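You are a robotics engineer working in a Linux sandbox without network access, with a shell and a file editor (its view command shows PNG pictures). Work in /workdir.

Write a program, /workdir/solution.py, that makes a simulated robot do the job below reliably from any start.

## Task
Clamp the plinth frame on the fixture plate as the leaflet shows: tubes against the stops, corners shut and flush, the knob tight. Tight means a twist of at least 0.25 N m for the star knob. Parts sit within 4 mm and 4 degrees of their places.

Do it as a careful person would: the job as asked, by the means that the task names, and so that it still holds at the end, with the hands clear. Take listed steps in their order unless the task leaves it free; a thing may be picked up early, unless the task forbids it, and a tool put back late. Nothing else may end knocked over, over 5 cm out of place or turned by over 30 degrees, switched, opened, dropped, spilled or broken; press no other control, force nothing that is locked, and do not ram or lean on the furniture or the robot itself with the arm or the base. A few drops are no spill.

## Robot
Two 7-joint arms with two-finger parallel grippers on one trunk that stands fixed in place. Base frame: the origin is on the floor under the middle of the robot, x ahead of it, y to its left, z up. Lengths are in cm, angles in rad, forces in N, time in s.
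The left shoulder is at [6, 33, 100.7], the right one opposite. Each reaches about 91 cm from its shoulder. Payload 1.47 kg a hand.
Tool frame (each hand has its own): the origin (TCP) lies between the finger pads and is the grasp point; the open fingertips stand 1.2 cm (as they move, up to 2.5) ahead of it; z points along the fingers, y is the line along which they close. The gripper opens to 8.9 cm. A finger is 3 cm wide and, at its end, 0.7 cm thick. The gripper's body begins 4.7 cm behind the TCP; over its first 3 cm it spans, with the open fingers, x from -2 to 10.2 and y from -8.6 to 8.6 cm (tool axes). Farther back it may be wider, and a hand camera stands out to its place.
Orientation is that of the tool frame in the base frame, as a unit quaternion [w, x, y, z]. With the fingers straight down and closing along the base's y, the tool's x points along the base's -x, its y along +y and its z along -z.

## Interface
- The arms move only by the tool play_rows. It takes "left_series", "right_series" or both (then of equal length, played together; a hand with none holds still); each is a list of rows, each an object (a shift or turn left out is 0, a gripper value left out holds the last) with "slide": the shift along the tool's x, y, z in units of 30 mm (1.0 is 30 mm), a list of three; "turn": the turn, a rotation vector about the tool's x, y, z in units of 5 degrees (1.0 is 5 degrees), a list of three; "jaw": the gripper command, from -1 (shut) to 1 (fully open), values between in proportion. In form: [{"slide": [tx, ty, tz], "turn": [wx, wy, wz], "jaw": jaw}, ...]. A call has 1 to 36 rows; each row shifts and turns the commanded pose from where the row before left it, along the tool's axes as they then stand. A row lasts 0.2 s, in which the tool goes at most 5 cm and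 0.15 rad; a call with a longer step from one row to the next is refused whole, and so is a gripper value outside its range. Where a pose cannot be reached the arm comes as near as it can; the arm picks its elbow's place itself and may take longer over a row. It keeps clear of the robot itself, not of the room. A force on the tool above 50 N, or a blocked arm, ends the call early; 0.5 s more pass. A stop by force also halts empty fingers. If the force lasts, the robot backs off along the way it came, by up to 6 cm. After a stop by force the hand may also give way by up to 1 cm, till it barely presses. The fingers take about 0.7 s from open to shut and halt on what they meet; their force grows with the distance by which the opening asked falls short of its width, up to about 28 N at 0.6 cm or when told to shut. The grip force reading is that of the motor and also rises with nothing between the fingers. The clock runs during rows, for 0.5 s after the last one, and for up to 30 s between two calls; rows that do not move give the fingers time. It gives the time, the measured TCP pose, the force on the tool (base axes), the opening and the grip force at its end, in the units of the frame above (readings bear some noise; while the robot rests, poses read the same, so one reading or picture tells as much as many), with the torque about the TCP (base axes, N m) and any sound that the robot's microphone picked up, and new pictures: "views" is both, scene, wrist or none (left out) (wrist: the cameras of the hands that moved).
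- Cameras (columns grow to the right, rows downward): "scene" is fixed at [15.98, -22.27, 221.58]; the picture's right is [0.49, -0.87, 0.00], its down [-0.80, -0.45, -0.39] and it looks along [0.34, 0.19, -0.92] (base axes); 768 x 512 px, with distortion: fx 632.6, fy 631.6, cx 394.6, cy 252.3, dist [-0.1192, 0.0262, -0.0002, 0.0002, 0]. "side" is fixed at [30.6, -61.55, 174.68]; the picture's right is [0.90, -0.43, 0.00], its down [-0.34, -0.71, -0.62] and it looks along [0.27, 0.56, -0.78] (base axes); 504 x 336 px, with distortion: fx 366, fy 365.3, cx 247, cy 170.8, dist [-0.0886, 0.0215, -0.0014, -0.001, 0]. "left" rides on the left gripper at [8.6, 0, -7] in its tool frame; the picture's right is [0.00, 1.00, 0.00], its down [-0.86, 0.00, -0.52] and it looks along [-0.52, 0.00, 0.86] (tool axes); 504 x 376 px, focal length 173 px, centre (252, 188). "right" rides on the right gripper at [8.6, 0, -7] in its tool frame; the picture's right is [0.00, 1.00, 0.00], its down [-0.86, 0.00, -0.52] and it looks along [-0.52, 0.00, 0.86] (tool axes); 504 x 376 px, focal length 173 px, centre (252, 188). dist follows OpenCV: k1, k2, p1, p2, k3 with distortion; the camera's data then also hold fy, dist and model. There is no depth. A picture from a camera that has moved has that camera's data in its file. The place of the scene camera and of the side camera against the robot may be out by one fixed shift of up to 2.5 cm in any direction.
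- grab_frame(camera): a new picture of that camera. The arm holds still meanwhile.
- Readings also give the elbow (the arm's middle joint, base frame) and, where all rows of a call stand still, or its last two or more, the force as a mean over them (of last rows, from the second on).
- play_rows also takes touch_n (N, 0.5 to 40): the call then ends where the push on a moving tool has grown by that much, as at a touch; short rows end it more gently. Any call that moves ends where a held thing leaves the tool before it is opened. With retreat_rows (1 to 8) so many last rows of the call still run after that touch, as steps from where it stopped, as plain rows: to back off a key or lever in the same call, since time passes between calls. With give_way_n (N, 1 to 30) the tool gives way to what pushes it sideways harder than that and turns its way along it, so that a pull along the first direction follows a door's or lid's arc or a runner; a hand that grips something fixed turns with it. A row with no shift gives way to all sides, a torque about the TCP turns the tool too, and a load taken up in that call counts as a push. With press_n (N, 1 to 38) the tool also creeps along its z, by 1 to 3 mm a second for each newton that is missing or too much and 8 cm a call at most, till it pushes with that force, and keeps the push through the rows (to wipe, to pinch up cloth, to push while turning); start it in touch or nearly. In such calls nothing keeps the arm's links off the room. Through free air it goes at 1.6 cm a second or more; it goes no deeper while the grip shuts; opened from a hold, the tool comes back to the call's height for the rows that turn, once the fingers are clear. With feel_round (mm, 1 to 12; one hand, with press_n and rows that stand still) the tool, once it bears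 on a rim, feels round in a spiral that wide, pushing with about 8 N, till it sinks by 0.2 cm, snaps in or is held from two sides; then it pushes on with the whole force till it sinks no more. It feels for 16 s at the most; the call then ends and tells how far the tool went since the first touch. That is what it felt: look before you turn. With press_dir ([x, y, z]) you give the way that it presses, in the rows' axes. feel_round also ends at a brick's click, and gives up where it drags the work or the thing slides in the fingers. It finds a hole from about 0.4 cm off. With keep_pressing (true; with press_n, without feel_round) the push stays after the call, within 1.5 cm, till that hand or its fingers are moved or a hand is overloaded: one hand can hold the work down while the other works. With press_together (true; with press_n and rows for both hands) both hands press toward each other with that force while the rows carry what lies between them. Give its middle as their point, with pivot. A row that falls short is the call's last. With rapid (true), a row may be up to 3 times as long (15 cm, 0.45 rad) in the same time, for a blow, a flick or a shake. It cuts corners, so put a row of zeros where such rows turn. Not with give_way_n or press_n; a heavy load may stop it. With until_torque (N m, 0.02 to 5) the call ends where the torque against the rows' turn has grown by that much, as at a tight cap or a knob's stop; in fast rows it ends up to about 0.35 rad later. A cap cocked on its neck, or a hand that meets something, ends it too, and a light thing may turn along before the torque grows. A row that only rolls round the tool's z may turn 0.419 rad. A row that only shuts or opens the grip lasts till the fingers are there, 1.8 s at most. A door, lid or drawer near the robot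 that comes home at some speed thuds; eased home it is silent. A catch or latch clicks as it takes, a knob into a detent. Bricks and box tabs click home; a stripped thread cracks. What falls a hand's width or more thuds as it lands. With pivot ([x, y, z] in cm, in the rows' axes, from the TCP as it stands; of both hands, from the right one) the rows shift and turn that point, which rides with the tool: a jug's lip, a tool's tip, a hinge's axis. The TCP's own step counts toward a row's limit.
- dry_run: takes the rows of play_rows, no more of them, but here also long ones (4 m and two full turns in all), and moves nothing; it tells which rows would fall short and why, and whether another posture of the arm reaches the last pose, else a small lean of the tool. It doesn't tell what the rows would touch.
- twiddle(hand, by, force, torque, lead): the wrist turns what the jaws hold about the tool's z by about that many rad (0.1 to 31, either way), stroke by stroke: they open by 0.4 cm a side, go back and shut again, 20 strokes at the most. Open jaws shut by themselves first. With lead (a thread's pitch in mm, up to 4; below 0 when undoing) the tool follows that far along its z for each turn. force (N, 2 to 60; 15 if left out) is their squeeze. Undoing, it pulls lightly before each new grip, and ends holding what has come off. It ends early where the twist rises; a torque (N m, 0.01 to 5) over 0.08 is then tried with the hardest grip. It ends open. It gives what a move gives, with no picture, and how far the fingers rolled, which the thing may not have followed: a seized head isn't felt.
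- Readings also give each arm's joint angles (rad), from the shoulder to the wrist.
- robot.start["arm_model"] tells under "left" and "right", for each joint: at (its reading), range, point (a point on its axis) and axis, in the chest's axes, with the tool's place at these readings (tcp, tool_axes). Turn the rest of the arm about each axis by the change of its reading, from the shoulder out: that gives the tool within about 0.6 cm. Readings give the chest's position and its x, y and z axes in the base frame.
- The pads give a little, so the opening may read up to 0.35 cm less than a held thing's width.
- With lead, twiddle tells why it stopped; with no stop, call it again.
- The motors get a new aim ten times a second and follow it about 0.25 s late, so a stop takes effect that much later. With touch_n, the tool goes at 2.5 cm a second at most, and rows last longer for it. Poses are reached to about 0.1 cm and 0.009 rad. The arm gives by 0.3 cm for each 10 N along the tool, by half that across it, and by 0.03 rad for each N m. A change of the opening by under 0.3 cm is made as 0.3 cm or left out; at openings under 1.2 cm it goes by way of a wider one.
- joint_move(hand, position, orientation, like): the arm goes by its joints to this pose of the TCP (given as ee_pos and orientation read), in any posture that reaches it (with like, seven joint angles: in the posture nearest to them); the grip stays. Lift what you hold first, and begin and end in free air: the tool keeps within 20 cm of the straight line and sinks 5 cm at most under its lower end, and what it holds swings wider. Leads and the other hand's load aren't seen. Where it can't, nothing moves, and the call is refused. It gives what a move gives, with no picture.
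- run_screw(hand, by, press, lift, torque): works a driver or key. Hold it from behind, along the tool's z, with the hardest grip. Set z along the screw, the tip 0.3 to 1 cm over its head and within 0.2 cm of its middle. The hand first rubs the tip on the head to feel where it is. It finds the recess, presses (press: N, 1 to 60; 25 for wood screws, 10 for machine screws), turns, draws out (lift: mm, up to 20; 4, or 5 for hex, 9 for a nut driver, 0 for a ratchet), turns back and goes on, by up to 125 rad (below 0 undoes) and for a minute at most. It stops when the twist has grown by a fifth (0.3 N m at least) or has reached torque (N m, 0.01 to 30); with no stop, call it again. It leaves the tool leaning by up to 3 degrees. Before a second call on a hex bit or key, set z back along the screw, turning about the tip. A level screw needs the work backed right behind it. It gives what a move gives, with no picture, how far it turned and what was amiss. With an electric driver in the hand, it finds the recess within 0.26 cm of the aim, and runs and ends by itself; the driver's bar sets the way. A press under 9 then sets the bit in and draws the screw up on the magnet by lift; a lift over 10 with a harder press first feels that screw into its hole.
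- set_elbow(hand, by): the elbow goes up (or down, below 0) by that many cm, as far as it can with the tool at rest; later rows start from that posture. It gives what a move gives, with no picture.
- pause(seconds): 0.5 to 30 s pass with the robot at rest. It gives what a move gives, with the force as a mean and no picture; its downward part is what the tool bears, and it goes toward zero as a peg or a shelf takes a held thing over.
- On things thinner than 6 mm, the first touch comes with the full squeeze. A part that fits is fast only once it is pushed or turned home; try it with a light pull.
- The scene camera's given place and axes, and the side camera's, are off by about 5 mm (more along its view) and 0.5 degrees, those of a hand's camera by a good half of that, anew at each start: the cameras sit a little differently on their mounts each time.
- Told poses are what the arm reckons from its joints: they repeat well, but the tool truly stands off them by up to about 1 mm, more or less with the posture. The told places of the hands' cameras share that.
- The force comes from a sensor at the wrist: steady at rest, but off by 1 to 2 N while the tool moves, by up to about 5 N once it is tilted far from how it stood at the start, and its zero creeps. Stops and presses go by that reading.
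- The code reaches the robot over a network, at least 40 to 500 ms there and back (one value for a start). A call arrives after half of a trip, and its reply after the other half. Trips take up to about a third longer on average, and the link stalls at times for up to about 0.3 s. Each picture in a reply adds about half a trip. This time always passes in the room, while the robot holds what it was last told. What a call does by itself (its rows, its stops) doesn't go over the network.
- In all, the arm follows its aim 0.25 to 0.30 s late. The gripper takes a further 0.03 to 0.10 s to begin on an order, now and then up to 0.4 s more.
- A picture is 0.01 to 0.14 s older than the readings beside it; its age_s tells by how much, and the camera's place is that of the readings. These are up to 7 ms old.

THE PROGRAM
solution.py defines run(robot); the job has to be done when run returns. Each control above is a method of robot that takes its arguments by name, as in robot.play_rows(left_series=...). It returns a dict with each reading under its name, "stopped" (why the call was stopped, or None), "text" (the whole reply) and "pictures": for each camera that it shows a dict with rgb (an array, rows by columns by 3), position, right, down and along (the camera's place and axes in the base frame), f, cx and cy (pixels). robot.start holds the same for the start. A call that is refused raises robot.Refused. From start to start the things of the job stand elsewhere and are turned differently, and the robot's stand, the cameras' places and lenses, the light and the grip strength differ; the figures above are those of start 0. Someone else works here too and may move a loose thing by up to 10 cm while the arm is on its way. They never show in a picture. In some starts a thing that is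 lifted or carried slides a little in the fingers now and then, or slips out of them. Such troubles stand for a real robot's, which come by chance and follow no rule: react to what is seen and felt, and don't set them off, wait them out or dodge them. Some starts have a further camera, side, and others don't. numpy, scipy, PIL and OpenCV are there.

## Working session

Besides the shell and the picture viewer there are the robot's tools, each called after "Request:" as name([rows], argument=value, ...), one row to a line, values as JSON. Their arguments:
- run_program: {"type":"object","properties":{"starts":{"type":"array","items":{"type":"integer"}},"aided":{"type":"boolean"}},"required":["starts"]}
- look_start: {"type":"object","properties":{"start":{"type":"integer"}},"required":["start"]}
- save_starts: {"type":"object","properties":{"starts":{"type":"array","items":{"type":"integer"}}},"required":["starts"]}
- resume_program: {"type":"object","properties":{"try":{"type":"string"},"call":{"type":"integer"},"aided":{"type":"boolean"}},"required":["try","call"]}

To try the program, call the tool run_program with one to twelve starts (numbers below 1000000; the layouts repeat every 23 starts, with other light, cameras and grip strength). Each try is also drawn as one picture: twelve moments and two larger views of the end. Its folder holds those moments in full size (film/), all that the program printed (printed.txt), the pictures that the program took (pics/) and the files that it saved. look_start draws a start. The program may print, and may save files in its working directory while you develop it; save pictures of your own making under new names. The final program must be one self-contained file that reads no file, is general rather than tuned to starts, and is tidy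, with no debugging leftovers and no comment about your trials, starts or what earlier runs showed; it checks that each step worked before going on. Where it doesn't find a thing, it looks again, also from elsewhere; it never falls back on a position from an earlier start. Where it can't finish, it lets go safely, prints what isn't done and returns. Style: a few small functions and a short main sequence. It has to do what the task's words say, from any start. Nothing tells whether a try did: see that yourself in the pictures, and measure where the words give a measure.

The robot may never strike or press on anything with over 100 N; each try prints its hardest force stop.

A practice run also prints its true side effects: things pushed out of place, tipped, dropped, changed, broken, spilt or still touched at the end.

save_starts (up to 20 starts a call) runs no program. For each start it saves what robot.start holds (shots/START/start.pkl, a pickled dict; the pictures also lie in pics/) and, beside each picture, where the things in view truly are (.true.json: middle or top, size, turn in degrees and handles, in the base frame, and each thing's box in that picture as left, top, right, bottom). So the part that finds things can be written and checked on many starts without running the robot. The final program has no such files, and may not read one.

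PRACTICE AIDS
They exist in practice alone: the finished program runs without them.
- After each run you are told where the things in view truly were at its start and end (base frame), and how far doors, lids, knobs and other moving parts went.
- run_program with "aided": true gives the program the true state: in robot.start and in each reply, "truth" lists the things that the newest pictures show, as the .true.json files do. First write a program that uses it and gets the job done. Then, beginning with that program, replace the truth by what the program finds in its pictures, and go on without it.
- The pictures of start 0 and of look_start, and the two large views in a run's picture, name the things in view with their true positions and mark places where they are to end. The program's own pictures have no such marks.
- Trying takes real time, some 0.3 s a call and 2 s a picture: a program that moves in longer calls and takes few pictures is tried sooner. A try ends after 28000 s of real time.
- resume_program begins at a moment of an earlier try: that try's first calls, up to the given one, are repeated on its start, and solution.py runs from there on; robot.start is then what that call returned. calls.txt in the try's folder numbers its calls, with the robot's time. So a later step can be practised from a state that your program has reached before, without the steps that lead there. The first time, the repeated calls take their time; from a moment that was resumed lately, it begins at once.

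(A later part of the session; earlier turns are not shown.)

```bash
cd /workdir; cat src/e_bench.py src/f_hand.py src/g_plan.py
```

```text
# ---------------------------------------------------------------- the bench as a height map

def stamp(heights, pieces):
    """Raises the map to the upper faces of these convex pieces."""
    for piece in pieces:
        low, high = cell_of(piece.min(axis=0)), cell_of(piece.max(axis=0))
        window = np.s_[low[0]:high[0] + 1, low[1]:high[1] + 1]
        rim, faces = ConvexHull(piece[:, :2]).equations, ConvexHull(piece).equations
        roof = faces[faces[:, 2] > 0.05]
        inside = (MAP[window] @ rim[:, :2].T + rim[:, 2]).max(axis=-1) < CELL / 4
        top = (-(MAP[window] @ roof[:, :2].T + roof[:, 3]) / roof[:, 2]).min(axis=-1)
        heights[window] = np.maximum(heights[window], np.where(inside, top, 0))
    return heights


def widen(heights, by):
    size = 2 * round(by / CELL) + 1
    return cv2.dilate(heights, cv2.getStructuringElement(cv2.MORPH_ELLIPSE, (size, size)))


def footprint(part):
    return stamp(np.zeros(MAP.shape[:2], np.float32), part.pieces) > 0


def bench_top(views):
    """The cells of the bench's top."""
    wood = ndimage.binary_opening(evidence(views, 'wood', BENCH) > 0.7, np.ones((13, 13)))
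    hull = cv2.convexHull(np.argwhere(wood)[:, ::-1].astype(np.int32))
    return cv2.fillConvexPoly(np.zeros(wood.shape, np.uint8), hull, 1) > 0


def clutter(views, top, known):
    """The heights of whatever else stands on the bench: space that no view sees through."""
    pixels = np.dstack(np.indices(views[0].clear.shape)[::-1]).astype(float)
    inner, layers = ndimage.binary_erosion(top, iterations=3), []
    for view in views:
        wood = view.clear & (view.layers['wood'] > 0.5)
        told = view.mask([piece for part in known for piece in part.pieces], grow=3)
        other = view.clear & ~wood & ~told & inner[cell_of(view.on_level(pixels, BENCH))]
        layers.append(np.dstack([wood, other]))
    heights = np.full(MAP.shape[:2], BENCH, np.float32)
    rising = np.ones(MAP.shape[:2], bool)
    for z in np.arange(BENCH + 0.5, BENCH + CLUTTER_HEIGHT, 1.0):
        votes = sum(view.sample(layer, map_at(z)) for view, layer in zip(views, layers))
        solid = ndimage.binary_opening((votes[..., 0] < 0.5) & (votes[..., 1] > 1.5), np.ones((3, 3)))
        rising = solid & ndimage.binary_dilation(rising, iterations=3)
        heights[rising] = z + 0.5
    return heights


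CLUTTER_HEIGHT = 7.0


class Bench:
    """What is known to stand on the bench."""

    def __init__(self, plate):
        self.plate = Part(PLATE, plate)
        self.fixtures, self.loose = [], []
        self.placed = {}  # for each step that is done or nearly, its part as seen in the plate's frame
        self.tight = False
        self.mended, self.failed = collections.Counter(), collections.Counter()
        self.clutter = self.top = None

    @property
    def fitted(self):
        return [Part(part.kind, self.plate.pose @ part.pose) for part in self.placed.values()]

    def heights(self, without=None):
        things = [thing for thing in [self.plate] + self.fixtures + self.fitted + self.loose
                  if without is None or not np.array_equal(thing.pose, without.pose)]
        return stamp(self.clutter.copy(), [piece for thing in things for piece in thing.pieces])

    def under_plate(self, part):
        """Whether the part would catch on the plate's rim if it were lifted."""
        rim = widen(footprint(self.plate).astype(np.uint8), 0.25)
        return part.pose[2, 3] < PLATE_TOP - 2.5 and rim[footprint(part)].any()

    def screen(self, view):
        """Tells a view what the plate and the leaflets hide in it."""
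        view.plate = view.mask(self.plate.pieces[:1], grow=1)
        boards = [thing.pieces[0] for thing in self.fixtures if thing.kind is LEAFLET]
        view.clear &= ~view.mask(boards, grow=2)
        return view

    def settle(self, part):
        """Lifts a stop that stands in the rack to the floor of its hole."""
        racked = any(thing.kind is RACK and footprint(thing)[cell_of(part.pose[:3, 3])]
                     for thing in self.fixtures)
        if racked and part.kind is STOP and part.upright:
            part.pose[2, 3] = BENCH + RACK_FLOOR
        return part

    def find(self, views, kind, taken):
        """The things of this kind in the views, but for those already fitted."""
        where, found = widen(self.top.astype(np.uint8), 1.0) > 0, []
        for lying in (False, True) if kind is STOP else (False,):
            for rough in candidates(views, kind, BENCH, where & ~taken, lying):
                part = refine(views, self.settle(rough), 0.8)
                part.score = (part.score + rough.score) / 2
                found.append(part)
        chosen = []
        for part in sorted(found, key=lambda part: -part.score):
            cells = footprint(part)
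            wanted = len(chosen) + sum(done.kind is kind for done in self.fitted) < kind.count
            sure = part.score > (0.45 if kind in (LEAFLET, RACK) else 0.66)
            if wanted and sure and taken[cells].mean() < 0.25:
                chosen.append(part)
                taken |= cells & (kind is not RACK)
        return chosen

    def take_stock(self, views):
        self.fixtures, self.loose = [], []
        self.top = bench_top([self.screen(view) for view in views])
        taken = np.zeros(MAP.shape[:2], bool)
        self.fixtures = self.find(views, LEAFLET, taken)
        self.fixtures += self.find([self.screen(view) for view in views], RACK, taken)
        for kind in (LONG, SHORT, BAR, KNOB, STOP):
            self.loose += self.find(views, kind, taken)
        known = [self.plate] + self.fixtures + self.fitted + self.loose
        self.clutter = clutter(views, self.top, known)


# ---------------------------------------------------------------- moving a hand

TRAVEL_HEIGHT = 89.0
TRAVEL_REACH = 66.0


def angles_of(frame):
    """Heading, tilt and roll of a tool pose."""
    upright = Rotation.from_matrix(frame[:3, :3] * (1, -1, -1))
    return upright.as_euler('ZYX', degrees=True) * (1, -1, 1)


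def between(start, goal, stride, swing=6.5):
    """Poses in even steps from start (left out) to goal."""
    first = np.r_[start[:3, 3], angles_of(start)]
    change = np.r_[goal[:3, 3], angles_of(goal)] - first
    count = np.ceil(max(np.linalg.norm(change[:3]) / stride, abs(change[3:]).sum() / swing, 1))
    steps = first + change * np.arange(1, count + 1)[:, None] / count
    return [tool_pose(step[:3], *step[3:]) for step in steps]


def rows_along(poses):
    steps = [inv(here) @ there for here, there in zip(poses, poses[1:])]
    return [{'slide': (step[:3, 3] / 3).tolist(),
             'turn': (Rotation.from_matrix(step[:3, :3]).as_rotvec(degrees=True) / 5).tolist()}
            for step in steps]


class Hand:
    """One arm: its readings, the pose it was last told, and its camera's corrections."""

    def __init__(self, robot, name):
        self.robot, self.name = robot, name
        self.side = 1 if name == 'left' else -1
        self.home = tool_pose((56, 42 * self.side, 97))
        self.mount, self.wood, self.plate = np.zeros(6), None, None
        self.load = None
        self.note(robot.start)

    def note(self, reply):
        self.reply = reply
        self.pose = pose(reply[f'{self.name}_ee_pos'])
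        turn = np.roll(reply[f'{self.name}_orientation'], -1)
        self.pose[:3, :3] = Rotation.from_quat(turn).as_matrix()
        self.aim = self.pose
        self.opening = reply[f'{self.name}_grip_width']
        self.force = np.array(reply[f'{self.name}_force'])
        return reply['stopped']

    def play(self, rows, **options):
        """Plays the rows; gives the reason if they were stopped."""
        for first in range(0, len(rows), 36):
            series = {f'{self.name}_series': rows[first:first + 36]}
            stopped = self.note(self.robot.play_rows(**series, **options))
            if stopped:
                return stopped
        return None

    def move(self, *goals, stride=3.5, **options):
        poses = [self.aim]
        for goal in goals:
            poses += between(poses[-1], goal, stride)
        stopped = self.play(rows_along(poses), **options)
        miss = self.pose[:3, 3] - poses[-1][:3, 3]
        if not stopped and np.linalg.norm(miss) < 0.25:
            self.aim = shifted(poses[-1], 0.3 * miss)
        return stopped

    def is_at(self, goal):
        return np.linalg.norm(self.pose[:3, 3] - goal[:3, 3]) < 0.6

    def go(self, *goals, **options):
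        """A move that nothing should stop."""
        stopped = self.move(*goals, **options)
        if not stopped and not self.is_at(goals[-1]):
            stopped = self.move(goals[-1], stride=0.5, touch_n=6)
        if stopped or not self.is_at(goals[-1]):
            raise Trouble(f'the {self.name} hand did not get there: {stopped or "out of reach"}')

    def travel(self, goal):
        """Goes up, back from the leaflets, across, and down to the goal."""
        def over(frame, farthest=np.inf):
            x, _, z = frame[:3, 3]
            return shifted(frame, (min(farthest - x, 0), 0, max(TRAVEL_HEIGHT - z, 0)))

        def way_to(end):
            return over(self.aim), over(self.aim, TRAVEL_REACH), over(end, TRAVEL_REACH), over(end), end

        stopped = self.move(*way_to(goal))
        if stopped:
            raise Trouble(f'the {self.name} hand did not get there: {stopped}')
        if not self.is_at(goal):
            if 'out of reach' in self.reply['text']:
                self.move(*way_to(self.home))
                self.unfold()
            self.go(*way_to(goal))

    def touch(self, shift, stride=0.1, force=4):
        """Creeps by this shift or till it meets something; tells whether it did."""
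        return bool(self.move(shifted(self.aim, shift), stride=stride, touch_n=force))

    def pressing(self, force):
        """The options of a call that presses straight down."""
        return {'press_n': force, 'press_dir': (-UP @ self.pose[:3, :3]).tolist()}

    def grip(self, opening):
        aim = self.aim
        self.play([{'jaw': float(np.clip(2 * opening / FULL_OPENING - 1, -1, 1))}])
        self.aim = aim

    def twisted(self):
        shoulder, _, upper_arm, _, forearm = np.abs(self.reply[f'{self.name}_joint angles'][:5])
        return max(shoulder, upper_arm) > 1.3 or forearm > 1.6

    def rest(self):
        if not self.is_at(self.home):
            self.travel(self.home)
        if self.twisted():
            self.unfold()

    def unfold(self):
        """Goes home by the joints, into a posture with every joint well inside its range."""
        for x, y, z in self.home[:3, 3] + [(0, 0, 0), (0, 0, 8), (-8, 0, 15)]:
            with contextlib.suppress(self.robot.Refused):
                self.note(self.robot.joint_move(hand=self.name, position=[x, y, z], orientation=[0, 1, 0, 0],
                                                like=[0, 0.5, 0, 1.8, 0, 1, 0]))
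                return

    def look(self):
        picture = self.robot.grab_frame(camera=self.name)['pictures'][self.name]
        view = View(picture, self.pose, self.opening, self.mount)
        if self.wood is not None:
            view.sort_colours(self.wood)
        return view

    def look_from(self, place, heading=0.0, tilt=CAMERA_TILT):
        """A picture with the camera at this place; at the default tilt it looks straight down."""
        frame = tool_pose((0, 0, 0), heading, tilt)
        self.travel(shifted(frame, place - apply(frame, CAMERA)))
        return self.look()


# ---------------------------------------------------------------- choosing grasps

SHOULDER = np.array([6.0, 33.0, 100.7])
FINGER_GAP = 0.6
REGRASP_COST = 2.0
DRAG_COST = 4.0
NO_WAY = 1e6


@dataclass(eq=False)
class Grasp:
    pose: np.ndarray  # of the tool in the part's frame, as the fingers come down
    held: np.ndarray  # the same, once they have shut and turned the part straight
    width: float
    cost: float
    exact: bool       # good for fitting the part, and not just for shifting it

    @property
    def opening(self):
        return min(self.width + 2 * FINGER_GAP, FULL_OPENING)


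def grasps(width, lowest, offsets, tilts, exact=True, turn=0, skews=(0,), frame=np.eye(4)):
    """Grasps across `width`, with the pads' lowest corner that far over the part's foot."""
    out = []
    for (offset, cost), tilt, skew in itertools.product(offsets.items(), tilts, skews):
        tip = (offset, 0, lowest + 1.6 * abs(np.sin(np.radians(tilt))))
        tool, held = [inv(frame) @ tool_pose(tip, heading, tilt) @ pose(-UP * fingertip(width))
                      for heading in (turn + skew, turn)]
        span = width / np.cos(np.radians(skew)) + 3 * abs(np.tan(np.radians(skew)))
        out.append(Grasp(tool, held, span, cost + abs(skew) / 15, exact))
    return out


TILTS = (-20, -10, 0, 10, 20, 30, 40, 50, 57)
GRASPS = {
    LONG: grasps(2, 0.3, {1.2: 0, 0: 0.3}, TILTS[1:5])
    + grasps(2, 0.3, {-1.5: 0.8, 2.5: 0.8}, TILTS[1:6], False),
    SHORT: grasps(2, 0.3, {-1.4: 0, -2.2: 0.5, 0: 0, 1.4: 0.3}, TILTS[1:6])
    + grasps(2, 0.3, {-1.4: 0, 0: 0}, TILTS[5:], False, skews=(-40, -20, 0, 20, 40)),
    BAR: grasps(2.5, 0.2, {0: 0, 1.2: 0.3, -1.2: 0.4, 2.4: 1.2, -2.4: 1.5}, TILTS[1:7])
    + grasps(2.5, 0.2, {0: 0, -2.8: 1, 2.8: 1}, TILTS[5:], False, skews=(-45, -25, 25, 45)),
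    KNOB: grasps(3.7, 0.8, {0: 0}, [0])
    + grasps(3.7, 0.8, {0: 0, 0.5: 0.6, -0.5: 0.6}, TILTS[:6], False),
    STOP: grasps(2.5, 2.35, {0: 0, 0.45: 0.2, -0.45: 0.2}, TILTS[1:])
    + grasps(2.5, 0.25, {1: 0}, (-45, -40, -33), frame=LYING)
    + grasps(2.5, 0.25, {1: 0}, (33, 40, 45), turn=180, frame=LYING)
    + grasps(5, 0.25, {0: 1}, TILTS, False, 90, frame=LYING)
    + [grasp for turn in (0, 180) for grasp in
       grasps(2.5, 0.25, {1: 0}, TILTS[2:], False, turn, range(-36, 37, 12), LYING)],
}


def shell(near, far, step):
    """Points on the solid between two rectangles, each given as (x0, x1, y0, y1, z)."""
    sizes = [max(end[k + 1] - end[k] for end in (near, far)) for k in (0, 2)] + [far[4] - near[4]]
    u, v, w = np.meshgrid(*[np.linspace(0, 1, int(abs(size) / step) + 2) for size in sizes])
    skin = (u % 1 == 0) | (v % 1 == 0) | (w % 1 == 0)
    x0, x1, y0, y1, z = (np.array(near) + np.outer(w[skin], np.subtract(far, near))).T
    return np.stack([x0 + u[skin] * (x1 - x0), y0 + v[skin] * (y1 - y0), z], -1)


BODY = np.vstack([shell((-2.5, 3.5, -5.5, 5.5, -4.3), (-4.4, 4.4, -5.6, 5.6, -15), 1.3),
                  shell((-6.5, -3, -2.5, 2.5, -7.5), (-6.5, -3, -2.5, 2.5, -12.5), 1.0),
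                  shell((7, 11.2, -1.9, 1.9, -5.8), (7, 11.2, -1.9, 1.9, -10), 1.0),
                  shell((4, 11, -2, 2, -10), (4, 7, -2, 2, -16), 1.5),
                  shell((-5.5, 5.5, -5.5, 5.5, -15), (-6.5, 6.5, -6.5, 6.5, -31), 2.5)])


@functools.lru_cache
def finger_points(width, opening):
    """Points on the fingers and their links, all the way from `opening` to shut on `width`."""
    inner, outer, tip = width / 2 + 0.3, opening / 2, fingertip(width)
    elbow_y, elbow_z = finger_elbow(opening)
    finger = np.vstack([
        shell((-1.6, 1.6, inner, outer + 0.75, tip), (-1.6, 1.6, inner, outer + 1.3, tip - 4.2), 0.5),
        shell((-1.7, 1.7, inner, outer + 2.2, tip - 4.0), (-1.7, 1.7, 1, elbow_y + 0.5, elbow_z + 0.4), 0.9)])
    return np.vstack([finger, finger * (1, -1, 1)])


def strain(side, tools):
    """What these tool poses cost an arm, in reach and in wrist posture."""
    shoulder, ahead = SHOULDER * (1, side, 1), tools[:, :3, 2]
    stretch = 0.0
    for lift in (0.0, np.maximum(TRAVEL_HEIGHT - tools[:, 2:3, 3], 0)):
        way = shoulder - (tools[:, :3, 3] + lift * UP - 24.7 * ahead)
        axial = np.sum(way * ahead, axis=1)
        radial = np.linalg.norm(way - axial[:, None] * ahead, axis=1)
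        stretch = np.maximum(stretch, np.hypot(axial, radial - 7.6))
    way = tools[:, :2, 3] - shoulder[:2]
    heading = np.degrees(np.arctan2(tools[:, 0, 1], -tools[:, 1, 1]))
    tilt = np.degrees(np.arctan2(tools[:, 2, 0], -tools[:, 2, 2]))
    twist = abs(heading - np.degrees(np.arctan2(way[:, 1], way[:, 0])))
    cost = (tilt / 30) ** 2 * np.where(tilt < 0, 1.5, 1) + (twist / 110) ** 2 + ramp(stretch, 60, 64.3)
    fit = (abs(tools[:, 2, 1]) < 0.03) & (ahead[:, 2] < -0.4) & (twist < 140) & (stretch < 64.3)
    return np.where(fit, cost, NO_WAY)


def first(items):
    return items[0]


class Room:
    """The space that a hand has when it takes or sets down one part."""

    def __init__(self, bench, part):
        self.bench, self.part = bench, part
        heights = bench.heights(without=part)
        self.near = {gap: widen(heights, gap) for gap in (0.25, 0.5, 1.0, 2.0)}
        self.edge = widen(1.0 - bench.top, 2.0) > 0

    def cost(self, tool, width, opening):
        body, fingers = apply(tool, BODY), apply(tool, finger_points(width, opening))
        if (body[:, 2] < self.near[1.0][cell_of(body)]).any():
            return NO_WAY
        cells = cell_of(fingers)
        return sum(cost for gap, cost in ((0.25, NO_WAY), (0.5, 1.5), (1.0, 0.7))
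                   if (fingers[:, 2] < self.near[gap][cells]).any())

    def crowding(self, frame, gap):
        """How many cells under the part, were it to lie so, come that near to anything else."""
        return ((self.near[gap] > BENCH + 0.1) | self.edge)[footprint(Part(self.part.kind, frame))].sum()

    def holds(self, hand, frame, clearance=None):
        """For each grasp: what it costs to take the part that lies so, and the pose that is grasped.

        With a clearance, the same for setting it down, which begins that far off.
        """
        kind, out = self.part.kind, []
        turns = np.array([frame @ pose(yaw=yaw) for yaw in np.arange(0, 360, kind.period)])
        for grasp in GRASPS[kind]:
            tools = turns @ (grasp.pose if clearance is None else grasp.held)
            costs, best = strain(hand.side, tools), (NO_WAY, None)
            for k in np.argsort(costs):
                if costs[k] < best[0]:
                    tight = self.cost(tools[k], grasp.width, grasp.opening)
                    if np.any(clearance):
                        tight = max(tight, self.cost(shifted(tools[k], clearance), grasp.width, grasp.opening))
                    if tight < NO_WAY and clearance is None and not np.allclose(grasp.pose, grasp.held):
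                        tight += self.crowding(tools[k] @ inv(grasp.held), 0.25) / 4
                    best = min(best, (costs[k] + tight, turns[k]), key=first)
            out.append((best[0] + self.bench.failed[hand, grasp], best[1]))
        return out

    def resting_places(self):
        """Free places in front of the plate, where either hand can take the part anew."""
        lying = self.part.kind is STOP and not self.part.upright
        turns = range(-90, 91, 45) if lying else [0] if self.part.kind.period < 180 else (0, -45, 45, 90)
        for turn in turns:
            spots = [pose(apply(self.bench.plate.pose, (x, y, BENCH - PLATE_TOP)), 180 * lying + turn)
                     for x in (-16, -19, -22) for y in (0, -8, 8, -16, 16, -24, 24)]
            spots = [spot @ LYING if lying else spot for spot in spots]
            yield from itertools.islice((spot for spot in spots if not self.crowding(spot, 2.0)), 2)

    def slides(self):
        """Shifts along the bench that take the part out into the open without meeting anything."""
        for yaw, length in itertools.product(range(0, 360, 30), (3, 6, 10, 15)):
            shift = apply(pose(yaw=yaw), (length, 0, 0))
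            if not self.crowding(shifted(self.part.pose, shift), 1.0):
                crowd = [self.crowding(shifted(self.part.pose, shift * share), 0.25) for share in np.arange(5) / 4]
                if crowd == sorted(crowd, reverse=True):
                    yield shift

    def presses(self, hand):
        """Tool poses with the shut fingertips on the part's top, with their costs, best first."""
        x, y, z = self.part.kind.top.max(axis=0)
        spots = corners(np.linspace(-1, 1, 5) * max(x - 2, 0) / 1.2, (0, 0.4 - y, y - 0.4), [z])
        options = [(tool_pose(apply(self.part.pose, spot), heading, tilt)
                    @ pose((1.5 * (tilt > 0), 0, -fingertip(0))), abs(spot[:2]) @ (0.3, 1.5))
                   for spot in spots for heading in range(-90, 91, 15) for tilt in TILTS[2:]]
        costs = strain(hand.side, np.array([tool for tool, _ in options])) + [cost for _, cost in options]
        options = [(cost + self.cost(tool, 0, 0), tool) for cost, (tool, _) in zip(costs, options) if cost < NO_WAY]
        return sorted((option for option in options if option[0] < NO_WAY), key=first)[:10]


@dataclass
class Move:
    """One move of a part by one hand. Without a grasp's width it is a drag along the bench."""
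    cost: float
    hand: Hand = None
    grasp: Grasp = None
    start: np.ndarray = None
    end: np.ndarray = None
    final: bool = False


def cheapest(moves):
    return min(moves, key=lambda move: move.cost, default=Move(NO_WAY))


def best_carry(kind, takes, sets, final):
    return cheapest(Move(take[0] + put[0] + grasp.cost, hand, grasp, take[1], put[1], final)
                    for hand in takes for grasp, take, put in zip(GRASPS[kind], takes[hand], sets[hand])
                    if grasp.exact or not final)


def best_drag(room, hand, shift, presses):
    start = room.part.pose
    for cost, tool in presses:
        way = np.array([shifted(tool, shift * share) for share in (0.3, 0.6, 1.0)])
        if max(strain(hand.side, way)) + max(room.cost(there, 0, 0) for there in way) < NO_WAY:
            grasp = Grasp(inv(start) @ tool, inv(start) @ tool, 0.0, 0.0, False)
            return Move(cost / 2 + np.linalg.norm(shift) / 10, hand, grasp, start, shifted(start, shift))
    return Move(NO_WAY)


def plan(bench, hands, part, goal, clearance):
    """The first move of the cheapest way to the goal, with the cost of that whole way."""
    room, kind = Room(bench, part), part.kind

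    def holds(frame, clearance=None):
        return {hand: room.holds(hand, frame, clearance) for hand in hands}

    takes, sets, moves = holds(part.pose), holds(goal, clearance), []
    if not bench.under_plate(part):
        moves.append(best_carry(kind, takes, sets, True))
        if moves[0].cost > REGRASP_COST + 2 and best_carry(kind, takes, takes, False).cost < NO_WAY:
            for spot in room.resting_places():
                moves.append(best_carry(kind, takes, holds(spot, 0), False))
                moves[-1].cost += REGRASP_COST + best_carry(kind, holds(spot), sets, True).cost
    if cheapest(moves).cost > DRAG_COST + 4 and kind is not STOP:
        presses = {hand: room.presses(hand) for hand in hands}
        for shift in room.slides():
            drag = cheapest(best_drag(room, hand, shift, presses[hand]) for hand in hands)
            if drag.cost < NO_WAY:
                takes = holds(drag.end)
                staged = best_carry(kind, takes, takes, False).cost + 2 * REGRASP_COST
                drag.cost += DRAG_COST + min(best_carry(kind, takes, sets, True).cost, staged)
                moves.append(drag)
    return cheapest(moves)


def plan_mend(bench, hands, part, goal):
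    """The move that slides a part from nearly its place to the goal."""
    room, start = Room(bench, part), shifted(goal, (part.pose - goal)[:3, 3])
    takes = {hand: room.holds(hand, start) for hand in hands}
    move = best_carry(part.kind, takes, takes, True)
    if move.cost < NO_WAY:
        move.end = shifted(move.start, (goal - start)[:3, 3])
    return move
```

```bash
cd /workdir; cat src/h_job.py; cat log.py mk.py drops.py
```

```text
# ---------------------------------------------------------------- the leaflet's steps

@dataclass(frozen=True, eq=False)
class Step:
    name: str
    kind: Kind
    place: np.ndarray             # in the plate's frame
    push: tuple = (0, 0, 0)       # the way in which a tube goes home against the stops
    clearance: tuple = (0, 0, 0)  # how far off its place a tube is first set down

    def error(self, seen):
        """How far the ends of a part, as seen in the plate's frame, are from their places."""
        reach = self.kind.top[:, 0].max() * (self.kind.period == 180)
        ends = [(reach, 0, 0), (-reach, 0, 0)]
        return np.linalg.norm(apply(seen.pose, ends) - apply(self.place, ends), axis=1).max()


# A short tube pushed against the back tube would lever that round its stop. So the short
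# tubes are laid a hair short, and the front tube shuts all four corners in one push.
STEPS = [
    Step('back right stop', STOP, pose((7.5, -7.5, -2))),
    Step('back left stop', STOP, pose((7.5, 7.5, -2))),
    Step('left stop', STOP, pose((2.5, 12.5, -2))),
    Step('right stop', STOP, pose((2.5, -12.5, -2))),
    Step('back tube', LONG, pose((5.25, 0, 0), 90), (1, 0, 0), (-0.6, 0, 0)),
    Step('left tube', SHORT, pose((0, 10.25, 0)), (0, 1, 0), (-0.5, -0.5, 0)),
    Step('right tube', SHORT, pose((0, -10.25, 0)), (0, -1, 0), (-0.5, 0.5, 0)),
    Step('front tube', LONG, pose((-5.05, 0, 0), 90), (1, 0, 0), (-0.8, 0, 0)),
    Step('clamp bar', BAR, pose((0, 0, 2))),
    Step('star knob', KNOB, pose((0, 0, 3.2))),
]
NEARLY_THERE = 1.3
THREAD_LENGTH = 0.85
THREAD_PITCH_MM = 1.5
SIDE_STIFFNESS = 17.0
TIGHT = 0.4
MOST_TROUBLES = 14
MOST_MOVES = 30


# ---------------------------------------------------------------- looking round

def sweep(hand, askew=0):
    """Pictures of this hand's half of the bench."""
    stations = [(48, 30, 20), (64, 30, 22), (79, 32, 31), (62, 5, 31), (46, 10, 20)]
    hand.grip(FULL_OPENING)
    return [hand.look_from((x, 6 + hand.side * (y + askew / 6), 103), -hand.side * askew * (x < 70), tilt)
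            for x, y, tilt in stations]


def get_bearings(hand):
    """Finds the plate, and corrects the hand's camera by it; gives the pictures taken."""
    for askew in (0, 25, -25):
        views = sweep(hand, askew)
        hand.wood = wood_colour(views)
        for view in views:
            view.sort_colours(hand.wood)
        plate = find_plate(views)
        if plate is None:
            continue
        close = [hand.look_from(apply(plate, (-1.5, 0, 19)), -85 * hand.side),
                 hand.look_from(apply(plate, (4, 10 * hand.side, 20)), 40 * hand.side, 0)]
        hand.plate, hand.mount, misfit = calibrate(views[3:] + close, plate)
        if misfit < 0.05:
            for view in views:
                view.set_mount(hand.mount)
            hand.rest()
            return views
    raise Trouble('the fixture plate was not found')


def survey(bench, hands, askew):
    views = []
    for hand in hands:
        hand.rest()
    for hand in hands:
        views += sweep(hand, askew)
        if hand is hands[0]:
            inspect(bench, hand, STEPS[:len(bench.placed) + 1])
        hand.rest()
    bench.take_stock(views)


def find_again(bench, hand, part):
    """Looks where a part has come to lie after it was shifted."""
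    x, y, _ = part.pose[:3, 3]
    hand.travel(shifted(hand.aim, (min(TRAVEL_REACH - hand.aim[0, 3], 0), 0, 12)))
    hand.grip(FULL_OPENING)
    views = [bench.screen(hand.look_from((min(x - 3, 76), y + aside, 100))) for aside in (-4, 4)]
    bench.loose.remove(part)
    taken = np.linalg.norm(MAP - (x, y), axis=-1) > 18
    for other in bench.loose:
        taken |= footprint(other)
    found = bench.find(views, part.kind, taken)
    if not found:
        raise Trouble(f'the {part.kind.name} is not where it was put')
    bench.loose.append(min(found, key=lambda other: apart(other.pose, part.pose)))


def inspect(bench, hand, steps):
    """Looks down on the plate and notes how far these steps are done; tells whether all nearly are."""
    hand.travel(shifted(hand.aim, UP * max(TRAVEL_HEIGHT - hand.aim[2, 3], 0)))
    hand.grip(FULL_OPENING)
    view = hand.look_from(apply(hand.plate, (-7, 0, 23)))
    plate = register(view, hand.plate, [Part(step.kind, hand.plate @ step.place) for step in steps])
    bench.placed = {}
    for step in steps:
        seen = refine([view], Part(step.kind, plate @ step.place), 0.6)
        seen.pose = inv(plate) @ seen.pose
        if seen.score < (0.62 if any(step.push) else 0.35) or step.error(seen) > NEARLY_THERE:
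            return False
        bench.placed[step] = seen
    return True


# ---------------------------------------------------------------- handling a part

def approach(bench, move, part):
    """Brings the hand over the part, looking as it comes; gives the tool pose at which to take it."""
    hand, tool = move.hand, move.start @ move.grasp.pose
    hand.grip(move.grasp.opening if move.grasp.width else 0)
    hand.travel(shifted(tool, 4 * UP - 3 * tool[:3, 2]))
    seen = sight(bench, hand, part)
    tool = seen.pose @ inv(part.pose) @ tool
    hand.go(shifted(tool, 3.2 * UP))
    sight(bench, hand, seen)
    return tool


def sight(bench, hand, part):
    seen = refine([bench.screen(hand.look())], part, 0.5)
    if seen.score < 0.4 or apart(seen.pose, part.pose) > 0.8:
        raise Trouble(f'the {part.kind.name} is no longer where it was')
    return seen


def pick_up(hand, tool, part, grasp):
    if hand.move(tool, stride=0.5, touch_n=7):
        raise Trouble(f'the fingers met something on the way to the {part.kind.name}')
    hand.grip(0)
    if hand.opening < 1.0:
        raise Trouble(f'the fingers missed the {part.kind.name}')
    hand.load = part, grasp


def take(bench, move, part):
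    pick_up(move.hand, approach(bench, move, part), part, move.grasp)
    bench.loose.remove(part)
    move.hand.go(shifted(move.hand.aim, 3 * UP), stride=1)


def let_go(hand):
    hand.grip(hand.opening + 2 * FINGER_GAP)
    hand.load = None
    hand.go(shifted(hand.aim, 5 * UP), stride=1.5)


def drag(bench, move, part):
    hand, shift = move.hand, move.end[:3, 3] - move.start[:3, 3]
    hand.go(shifted(approach(bench, move, part), 0.8 * UP), stride=1.5)
    if not hand.touch(-1.4 * UP, 0.2, 3):
        raise Trouble(f'the fingers missed the {part.kind.name}')
    hand.play([{}] * 3, **hand.pressing(7))
    hand.move(shifted(hand.aim, shift), stride=0.7, **hand.pressing(7))
    hand.go(shifted(hand.pose, 3 * UP), stride=1)
    part.pose = move.end
    find_again(bench, hand, part)


def set_aside(bench, move, part):
    hand, tool = move.hand, move.end @ move.grasp.held
    take(bench, move, part)
    hand.travel(shifted(tool, 1.5 * UP))
    hand.touch(-2 * UP, 0.15)
    let_go(hand)
    bench.loose.append(Part(part.kind, move.end))
    find_again(bench, hand, bench.loose[-1])


def put_away(bench, hand):
    """Sets down on the bench whatever the hand still holds."""
    if not hand.load or hand.opening < 1.0:
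        hand.load = None
        return
    part, grasp = hand.load
    room, k = Room(bench, part), GRASPS[part.kind].index(grasp)
    _, spot = min((room.holds(hand, spot, 0)[k] for spot in room.resting_places()), key=first)
    hand.travel(shifted(spot @ grasp.held, 5 * UP))
    hand.touch(-6 * UP, 0.2)
    let_go(hand)


# ---------------------------------------------------------------- putting a part in its place

def thread(hand, step, tool):
    """Lowers a stop's pin into its hole, or the bar's hole over the stud."""
    depth = 2 if step.kind is STOP else STUD_HEIGHT - 2

    def height():
        return hand.pose[2, 3] - tool[2, 3]

    hand.touch(-(height() + 0.3) * UP, 0.2, 6)
    if height() > depth - 0.7:
        hand.play([{}] * 3, feel_round=5, **hand.pressing(12))
    if depth - 0.7 >= height() > 0.3:
        hand.play([{}] * 6, give_way_n=2, **hand.pressing(8))
    if height() > 0.8:
        raise Trouble(f'the {step.name} did not go home')


def push_home(hand, step, tool):
    """Slides a tube against what stops it, leaving no strain in the grip."""
    way, free = hand.plate[:3, :3] @ step.push, hand.force
    sideways = step.kind is SHORT
    hand.touch(way * (way @ (tool - hand.aim)[:3, 3] + (0.25 if sideways else 0.45)), 0.05)
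    if sideways:
        hand.go(shifted(hand.aim, -way * max((free - hand.force) @ way - 0.5, 0) / SIDE_STIFFNESS))


def lay_tube(hand, step, tool):
    hand.touch((tool[2, 3] - hand.aim[2, 3] - 0.6) * UP, 0.15)
    if hand.pose[2, 3] > tool[2, 3] + 0.8:
        raise Trouble(f'the {step.name} came down on something')
    push_home(hand, step, tool)


def tighten(bench, hand, tool):
    hand.touch((tool[2, 3] - hand.aim[2, 3]) * UP, 0.1, 5)
    start = hand.pose[2, 3]
    if start > tool[2, 3] + THREAD_LENGTH + 0.7:
        raise Trouble('the knob did not find the stud')
    hand.load = None
    for _ in range(5):
        stopped = hand.note(hand.robot.twiddle(hand=hand.name, by=15, force=15, torque=TIGHT,
                                               lead=THREAD_PITCH_MM))
        if stopped:
            break
    down = hand.pose[2, 3] < max(start - THREAD_LENGTH / 2, tool[2, 3] + 0.3)
    bench.tight = down and 'torque asked for' in (stopped or '')
    hand.go(shifted(hand.aim, 10 * UP))
    hand.unfold()


def fit(bench, move, part, step):
    hand = move.hand
    tool = hand.plate @ inv(bench.plate.pose) @ move.end @ move.grasp.held
    over = shifted(tool, hand.plate[:3, :3] @ step.clearance)
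    take(bench, move, part)
    hand.travel(shifted(over, 5 * UP))
    hand.go(shifted(over, 3.1 * UP), stride=1)
    if step.kind is KNOB:
        tighten(bench, hand, tool)
    else:
        (lay_tube if any(step.push) else thread)(hand, step, tool)
        let_go(hand)


def mend(bench, move, part, step):
    """Takes hold of a part that is nearly in its place, and slides or turns it the rest of the way."""
    hand = move.hand
    tool = hand.plate @ inv(bench.plate.pose) @ move.end @ move.grasp.held
    there = shifted(tool, (move.start - move.end)[:3, 3])
    bench.mended[step] += 1
    hand.grip(move.grasp.opening)
    hand.travel(shifted(there, 3.5 * UP))
    pick_up(hand, there, part, move.grasp)
    if step.kind is KNOB:
        return tighten(bench, hand, tool)
    way = hand.plate[:3, :3] @ step.push
    shift = (tool - there)[:3, 3]
    hand.touch(shift - way * (way @ shift + 0.15 * (step.kind is SHORT)), 0.05, 2.5)
    (push_home if any(step.push) else thread)(hand, step, tool)
    let_go(hand)


# ---------------------------------------------------------------- the job

def amiss(bench):
    """The first step whose part is on the plate but not quite right, if there is one."""
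    for step, seen in bench.placed.items():
        fresh = any(step.push) and step is STEPS[len(bench.placed) - 1]
        tolerance = min((0.12 if fresh else 0.25) + 0.03 * bench.mended[step], 0.38)
        if step.error(seen) > tolerance or (step.kind is KNOB and not bench.tight):
            return step
    return None


def choose(bench, hands):
    """The next move, with the part and the step that it is for."""
    step = amiss(bench)
    if step:
        part = Part(step.kind, bench.plate.pose @ bench.placed[step].pose)
        return plan_mend(bench, hands, part, bench.plate.pose @ step.place), part, step
    step = STEPS[len(bench.placed)]
    options = [(plan(bench, hands, part, bench.plate.pose @ step.place, step.clearance), part, step)
               for part in bench.loose if part.kind is step.kind]
    if not options:
        raise Trouble(f'no {step.kind.name} was found')
    return min(options, key=lambda option: option[0].cost)


def advance(bench, hands):
    """Makes one move toward the job's end."""
    move, part, step = choose(bench, hands)
    if move.cost >= NO_WAY:
        raise Trouble(f'the {part.kind.name} cannot be reached')
    for hand in hands:
        if hand is not move.hand or hand.twisted():
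            hand.rest()
    bench.failed[move.hand, move.grasp] += 1
    if not move.grasp.width:
        drag(bench, move, part)
    elif not move.final:
        set_aside(bench, move, part)
    else:
        steps = STEPS[:max(len(bench.placed), STEPS.index(step) + 1)]
        (mend if step in bench.placed else fit)(bench, move, part, step)
        if not inspect(bench, move.hand, steps):
            raise Trouble(f'the {STEPS[len(bench.placed)].name} is not in its place')
    bench.failed[move.hand, move.grasp] -= 1


def finished(bench):
    return len(bench.placed) == len(STEPS) and not amiss(bench)


def work(bench, hands):
    for troubles in range(MOST_TROUBLES):
        try:
            if troubles:
                for hand in hands:
                    put_away(bench, hand)
                survey(bench, hands, (0, 25, -25)[troubles % 3])
            for _ in range(MOST_MOVES):
                if finished(bench):
                    return
                advance(bench, hands)
        except Trouble as trouble:
            print('TROUBLE', trouble)


def run(robot):
    hands = [Hand(robot, 'left'), Hand(robot, 'right')]
    for hand in hands:
        hand.unfold()
    views = [view for hand in hands for view in get_bearings(hand)]
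    bench = Bench(hands[0].plate)
    bench.take_stock(views)
    work(bench, hands)
    for hand in hands:
        hand.rest()
    print('Done' if finished(bench) else 'Not done')


# ================= development logging (not part of the program)
import pickle,sys,time,traceback
np.set_printoptions(suppress=True,precision=2,linewidth=200)
_N=[0]; _T=[None]; _H={}
def _callers():
    out=[]; f=sys._getframe(2)
    while f and f.f_code.co_name!='run':
        n=f.f_code.co_name
        if not n.startswith(('_','<')) and n not in ('play','move','advance','note','look','work'): out.append(n)
        f=f.f_back
    return '.'.join(out[::-1])
_note=Hand.note
def _n(self,reply):
    r=_note(self,reply); _N[0]+=1
    c=_callers()
    if r or 'out of reach' in reply['text'] or not any(k in c for k in ('sweep','look_from','rest')):
        print(f"  [{reply['time_s']:.0f}] {self.name[0]} {c} {self.pose[:3,3]} {angles_of(self.pose).round(1)} F{self.force.round(1)} w{self.opening}"+''.join(' '+l[:200] for l in reply['text'].split('\n') if 'out of reach' in l or 'sound' in l or 'heard' in l)+(' STOP '+('touch' if 'changed by as much as was asked' in r else r.split('hand): ')[-1].split('; the commanded')[0][:110]) if r else ''))
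    extra=[l for l in reply['text'].split('\n') if not l.startswith(('left_','right_','chest','time','stopped','left joints','right joints','left hand out','right hand out','stops so far'))]
    if extra and _N[0]>2: print('      TEXT',extra)
    return r
Hand.note=_n
def _look(self):
    rep=self.robot.grab_frame(camera=self.name); pic=rep['pictures'][self.name]; _T[0]=rep.get('truth')
    view=View(pic,self.pose,self.opening,self.mount)
    if self.wood is not None: view.sort_colours(self.wood)
    c=_callers(); _H['n']=_H.get('n',0)+1; n=f"{_H['n']:03d}_{self.name[0]}_{c.replace('.look_from','')}"
    m=_H.get('move'); exp=None
    if m is not None and m.grasp is not None: exp=(_H['part'].kind.name,m.grasp.held,_H['part'].pose)
    pickle.dump(dict(pic=dict(pic,rgb=cv2.imencode('.png',pic['rgb'][...,::-1])[1]),placed=_H.get('placed'),truth=_T[0],tool=self.pose,opening=self.opening,mount=self.mount,wood=self.wood,plate=self.plate,exp=exp,fitted=_H.get('fitted')),open(n+'.pkl','wb'))
    if _T[0] and exp and self.reply[self.name+'_finger_force']>10 and self.opening>1:
        ts=[t for t in _T[0] if t['name']==exp[0]]
        if ts:
            t=min(ts,key=lambda t:np.linalg.norm(np.array(t['centre'])-self.pose[:3,3]))
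            e=apply(self.pose@inv(exp[1]),UP*_H['part'].kind.height/2)
            print('  INHAND',n,exp[0],'off(tool axes)',(np.array(t['centre'])-e)@self.pose[:3,:3],'yaw',t['yaw'],'tilt',t['tilt'])
    return view
Hand.look=_look
def _truth(kind,frame):
    ts=[t for t in _T[0] or [] if t['name']==kind.name]
    if not ts: return ''
    c=apply(frame,UP*kind.height/2); t=min(ts,key=lambda t:np.linalg.norm(np.array(t['centre'])-c))
    yaw=wrap(yaw_of(frame)-t['yaw']-90*(kind is BAR),kind.period) if kind is not STOP else 0
    return f"err {c-t['centre']} {yaw:.1f} tilt {t['tilt']}"
_refine=refine
def refine(views,part,*a,**k):
    r=_refine(views,part,*a,**k); c=sys._getframe(1).f_code.co_name
    if c in ('sight',): print(f'  SEEN {c} {part.kind.name} score {r.score:.2f} moved {apart(r.pose,part.pose):.2f}',_truth(part.kind,r.pose))
    return r
_inspect=inspect
def inspect(bench,hand,steps):
    r=_inspect(bench,hand,steps); _H['placed']=len(bench.placed)
    for s,p in bench.placed.items():
        if s is steps[-1] or s.error(p)>0.24: print(f'  INSPECT {s.name} score {p.score:.2f} error {s.error(p):.2f} off {(p.pose-s.place)[:2,3]} {wrap(yaw_of(p.pose)-yaw_of(s.place),180):.1f} |',_truth(s.kind,pose((61.5,round(hand.plate[1,3]),78))@p.pose))
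    return r
def _wrap(name):
    f=globals()[name]
    def _g(bench,move,part,*a):
        _H['move']=move; _H['part']=part; _H['fitted']=len(bench.placed)
        t=move.start@move.grasp.pose
        print(f'== {name} {part.kind.name} {a[0].name if a else ""} cost {move.cost:.1f} {move.hand.name} at {t[:3,3].round(1)} {angles_of(t).round()} w{move.grasp.width:.1f}')
        return f(bench,move,part,*a)
    globals()[name]=_g
for _k in ('drag','set_aside','fit','mend'): _wrap(_k)
_stock=Bench.take_stock
def _ts(self,views):
    _stock(self,views); print('STOCK',' | '.join(f'{p.kind.name} {p.pose[:3,3].round(1)} {p.score:.2f}' for p in self.fixtures+self.loose))
Bench.take_stock=_ts
_run=run
def run(robot):
    import contextlib
    with open('log.txt','w') as f, contextlib.redirect_stdout(f):
        try: _run(robot)
        except Exception: traceback.print_exc(file=f)
    L=open('log.txt').read().split('\n')
    print('\n'.join([l[:200] for l in L if l.startswith(('TROUBLE','REFUSED','Traceback','Not done','Done','Again')) or 'Error' in l][:14]))
from dev import *
import sys
open('/workdir/solution.py','w').write(src()+('' if 'clean' in sys.argv else open('/workdir/log.py').read())+''.join(open(f'/workdir/{a}').read() for a in sys.argv[1:] if a.endswith('.py')))


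# ================= development: collects scenes with dropped parts
import random
def _drop(bench,move,part,step,rng):
    hand=move.hand
    tool=move.end@move.grasp.held
    take(bench,move,part)
    def over(frame,farthest=np.inf):
        x,_,z=frame[:3,3]; return shifted(frame,(min(farthest-x,0),0,max(TRAVEL_HEIGHT-z,0)))
    end=shifted(tool,5*UP); poses=[hand.aim]
    for g in (over(hand.aim),over(hand.aim,TRAVEL_REACH),over(end,TRAVEL_REACH),over(end),end): poses+=between(poses[-1],g,3.5)
    rows=rows_along(poses); k=rng.randrange(2,len(rows)); rows=rows[:k+3]
    rows[k]['jaw']=float(2*(hand.opening+1.5)/FULL_OPENING-1)
    hand.play(rows+[{}]*5); hand.load=None
    print('DROPPED',part.kind.name,poses[k][:3,3])
def work(bench,hands):
    rng=random.Random(float(bench.plate.pose[0,3])); seen=[]; upto=rng.choice([0,2,3,4,5,6,7,8,9,9]); n=0
    for it in range(30):
        try:
            if len(bench.placed)<upto and it<upto+6 and not n:
                advance(bench,hands); continue
            opts=[]
            for part in bench.loose:
                step=rng.choice([s for s in STEPS if s.kind is part.kind and s not in bench.placed])
                opts.append((rng.random()+seen.count(part.kind)*0.5,part,step))
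            for _,part,step in sorted(opts,key=first):
                move=plan(bench,hands,part,bench.plate.pose@step.place,step.clearance)
                if move.final: break
            else: return
            for hand in hands:
                if hand is not move.hand or hand.twisted(): hand.rest()
            _H['move']=None; _drop(bench,move,part,step,rng); seen.append(part.kind); n+=1
            if n%2==0:
                print('SURVEY',_H['n']+1); survey(bench,hands,(0,25,-25)[n//2%3])
            if n==8: return
        except Trouble as t:
            print('TROUBLE',t)
            for hand in hands: put_away(bench,hand)
            print('SURVEY',_H['n']+1); survey(bench,hands,0)
    if n%2: print('SURVEY',_H['n']+1); survey(bench,hands,0)
```

```bash
cd /workdir; cat scenes.py dev.py lp.py t_stock.py; for d in runs/01[1-6]_*; do [ -f $d/log.txt ] && awk -v d=$d '/^== /{n++; cur=$0} /left the tool/ && !/TROUBLE/{print d, "move#" n, substr(cur,1,50)}' $d/log.txt; done | head -50
```

```text
from lp import *
import re,os
def scenes(pat):
    """each survey: (name, files of the ten sweep views)"""
    for d in sorted(glob.glob(pat)):
        fs=sorted(glob.glob(d+'/*_survey.sweep.pkl'))
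        for i in range(0,len(fs)-9,10): yield d[5:].replace('_start','/')+':'+os.path.basename(fs[i])[:3],fs[i:i+10]
def truths(ds):
    T={}
    for d in ds:
        for t in d['truth'] or []:
            key=[k for k in T if k[0]==t['name'] and np.linalg.norm(np.array(k[1])-t['centre'])<0.8]
            T[key[0] if key else (t['name'],tuple(t['centre']))]=t
    return list(T.values())
if __name__=='__main__':
    import sys; seen=set()
    for n,fs in scenes(sys.argv[1]):
        T=truths([pickle.load(open(f,'rb')) for f in fs]); o=[]
        for t in T:
            if t['name'] in ('locating stop','long tube','short tube','clamp bar','star knob'):
                key=(n.split(':')[0],t['name'],tuple(np.round(t['centre'])))
                odd=t['tilt']>2 or (t['foot_top_z'][0]>74.5 and not (t['name']=='locating stop' and t['foot_top_z'][0]==76))
                if odd and key not in seen: o.append(f"{t['name'].split()[t['name'][0] in 'cs' and 'tube' not in t['name'] or 'stop' in t['name']]} {t['centre']} t{t['tilt']}".replace(', ',','))
                seen.add(key)
        print(n,' | '.join(o))
import glob,pickle,json,numpy as np,cv2,time
np.set_printoptions(suppress=True,precision=2,linewidth=200)
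def src(*names):
    return ''.join(open(f).read() for f in sorted(glob.glob('/workdir/src/*.py')) if not names or f.split('/')[-1][0] in names)
def loadsrc(g,*names):
    open('/tmp/cat_src.py','w').write(src(*names)); exec(compile(src(*names),'/tmp/cat_src.py','exec'),g)
def survey(s,g):
    d=glob.glob(f'/workdir/runs/00[78]_start{s}')[0]; V={}; T={}
    for a in 'LR':
        for i in range(6):
            pic,truth,p,R=pickle.load(open(f'{d}/{a}{i}.pkl','rb'))
            tool=np.eye(4); tool[:3,:3]=R; tool[:3,3]=p
            V[f'{a}{i}']=g['View'](pic,tool,8.87,np.zeros(6))
            for t in truth: T[(t['name'],tuple(t['centre']))]=t
    return V,list(T.values())
def ready(s,g):
    V,T=survey(s,g); cal=pickle.load(open('/workdir/v/cal.pkl','rb'))[s]
    for n,v in V.items(): v.set_mount(cal[n[0]][1]); v.sort_colours(cal[n[0]][2])
    return V,T,cal['L'][0]
def truth_part(t,g):
    K={k.name:k for k in (g['LONG'],g['SHORT'],g['BAR'],g['STOP'],g['KNOB'])}; K['square stop rack']=g['RACK']; K['leaflet']=g['LEAFLET']
    k=K.get(t['name']); pose=g['pose']
    if k is None: return None
    c=np.array(t['centre'],float); y=t['yaw']
    if k is g['LEAFLET']: return g['Part'](k,pose((c[0],c[1],74),y+90)@pose((-9.65,0,0)))
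    if k is g['BAR']: y+=90
    return g['Part'](k,pose(c,y,t['tilt'] if t['tilt']>60 else 0)@pose((0,0,-k.height/2)))
from dev import *
def loadview(f,g):
    d=pickle.load(open(f,'rb')); pic=dict(d['pic']); pic['rgb']=cv2.imdecode(pic['rgb'],1)[...,::-1].copy()
    v=g['View'](pic,d['tool'],d['opening'],d['mount'])
    if d['wood'] is not None: v.sort_colours(d['wood'])
    return v,d
if __name__=='__main__':
    import sys
    out,cols,sc=sys.argv[1],int(sys.argv[2]),float(sys.argv[3]); ims=[]
    for f in sys.argv[4:]:
        im=cv2.imdecode(pickle.load(open(f,'rb'))['pic']['rgb'],1); im=cv2.resize(im,None,fx=sc,fy=sc,interpolation=cv2.INTER_CUBIC if sc>1 else cv2.INTER_AREA)
        cv2.putText(im,f[5:-4][:48],(3,12),0,0.4,(0,255,255),1); ims.append(im)
    while len(ims)%cols: ims.append(ims[0]*0)
    cv2.imwrite(out,np.vstack([np.hstack(ims[i:i+cols]) for i in range(0,len(ims),cols)]))
from dev import *
import sys
loadsrc(globals(),'a','b','c','d','e')
def cen(p): return apply(p.pose,UP*p.kind.height/2)
for s in map(int,sys.argv[1:]):
    V,T,plate=ready(s,globals()); t0=time.time()
    views=[V[a+str(i)] for a in 'LR' for i in range(4)]
    TP=[p for p in (truth_part(t,globals()) for t in T) if p]
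    b=Bench(plate); b.take_stock(views); line=[]
    for r in b.fixtures+b.loose:
        tp=[p for p in TP if p.kind is r.kind and p.upright==r.upright]
        p=min(tp,key=lambda p:np.linalg.norm(cen(r)-cen(p))) if tp else None
        e=np.linalg.norm(cen(r)-cen(p)) if p else 99
        ax=(lambda q: yaw_of(q.pose) if q.upright else np.degrees(np.arctan2(q.pose[1,2],q.pose[0,2])))
        a=0 if p is None or (r.kind is STOP and r.upright) else wrap(ax(r)-ax(p),{RACK:90,STOP:360}.get(r.kind,r.kind.period))
        line.append('%s %.2f/%.2f/%.0f'%(r.kind.name[:3],r.score,e,a))
    print(s,len(b.loose),' '.join(line),'%.1fs'%(time.time()-t0),flush=True)
    H=b.heights(); im=cv2.applyColorMap(np.clip((H-74)*28,0,255).astype(np.uint8),cv2.COLORMAP_TURBO); im[~b.top&(H==74)]=0
    im[(b.clutter>74)&(np.indices(H.shape).sum(0)%4==0)]=255
    cv2.imwrite(f'v/h{s}.png',im[::-1,::-1][:,60:])
    pickle.dump(([(p.kind.name,p.pose) for p in b.fixtures],[(p.kind.name,p.pose) for p in b.loose],b.clutter,b.top,plate),open(f'v/bench{s}.pkl','wb'))
runs/011_start7 move#2 == fit locating stop back left stop cost 1.5 right
runs/015_start0 move#2 == fit locating stop back left stop cost 1.4 right
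runs/015_start0 move#3 == fit locating stop back left stop cost 1.4 right
runs/015_start17 move#9 == fit short tube right tube cost 1.0 left at [72.
runs/015_start2 move#4 == set_aside locating stop  cost 9.9 right at [ 81
runs/015_start2 move#6 == fit locating stop right stop cost 3.7 left at [
runs/015_start6 move#4 == fit locating stop right stop cost 3.4 right at 
```

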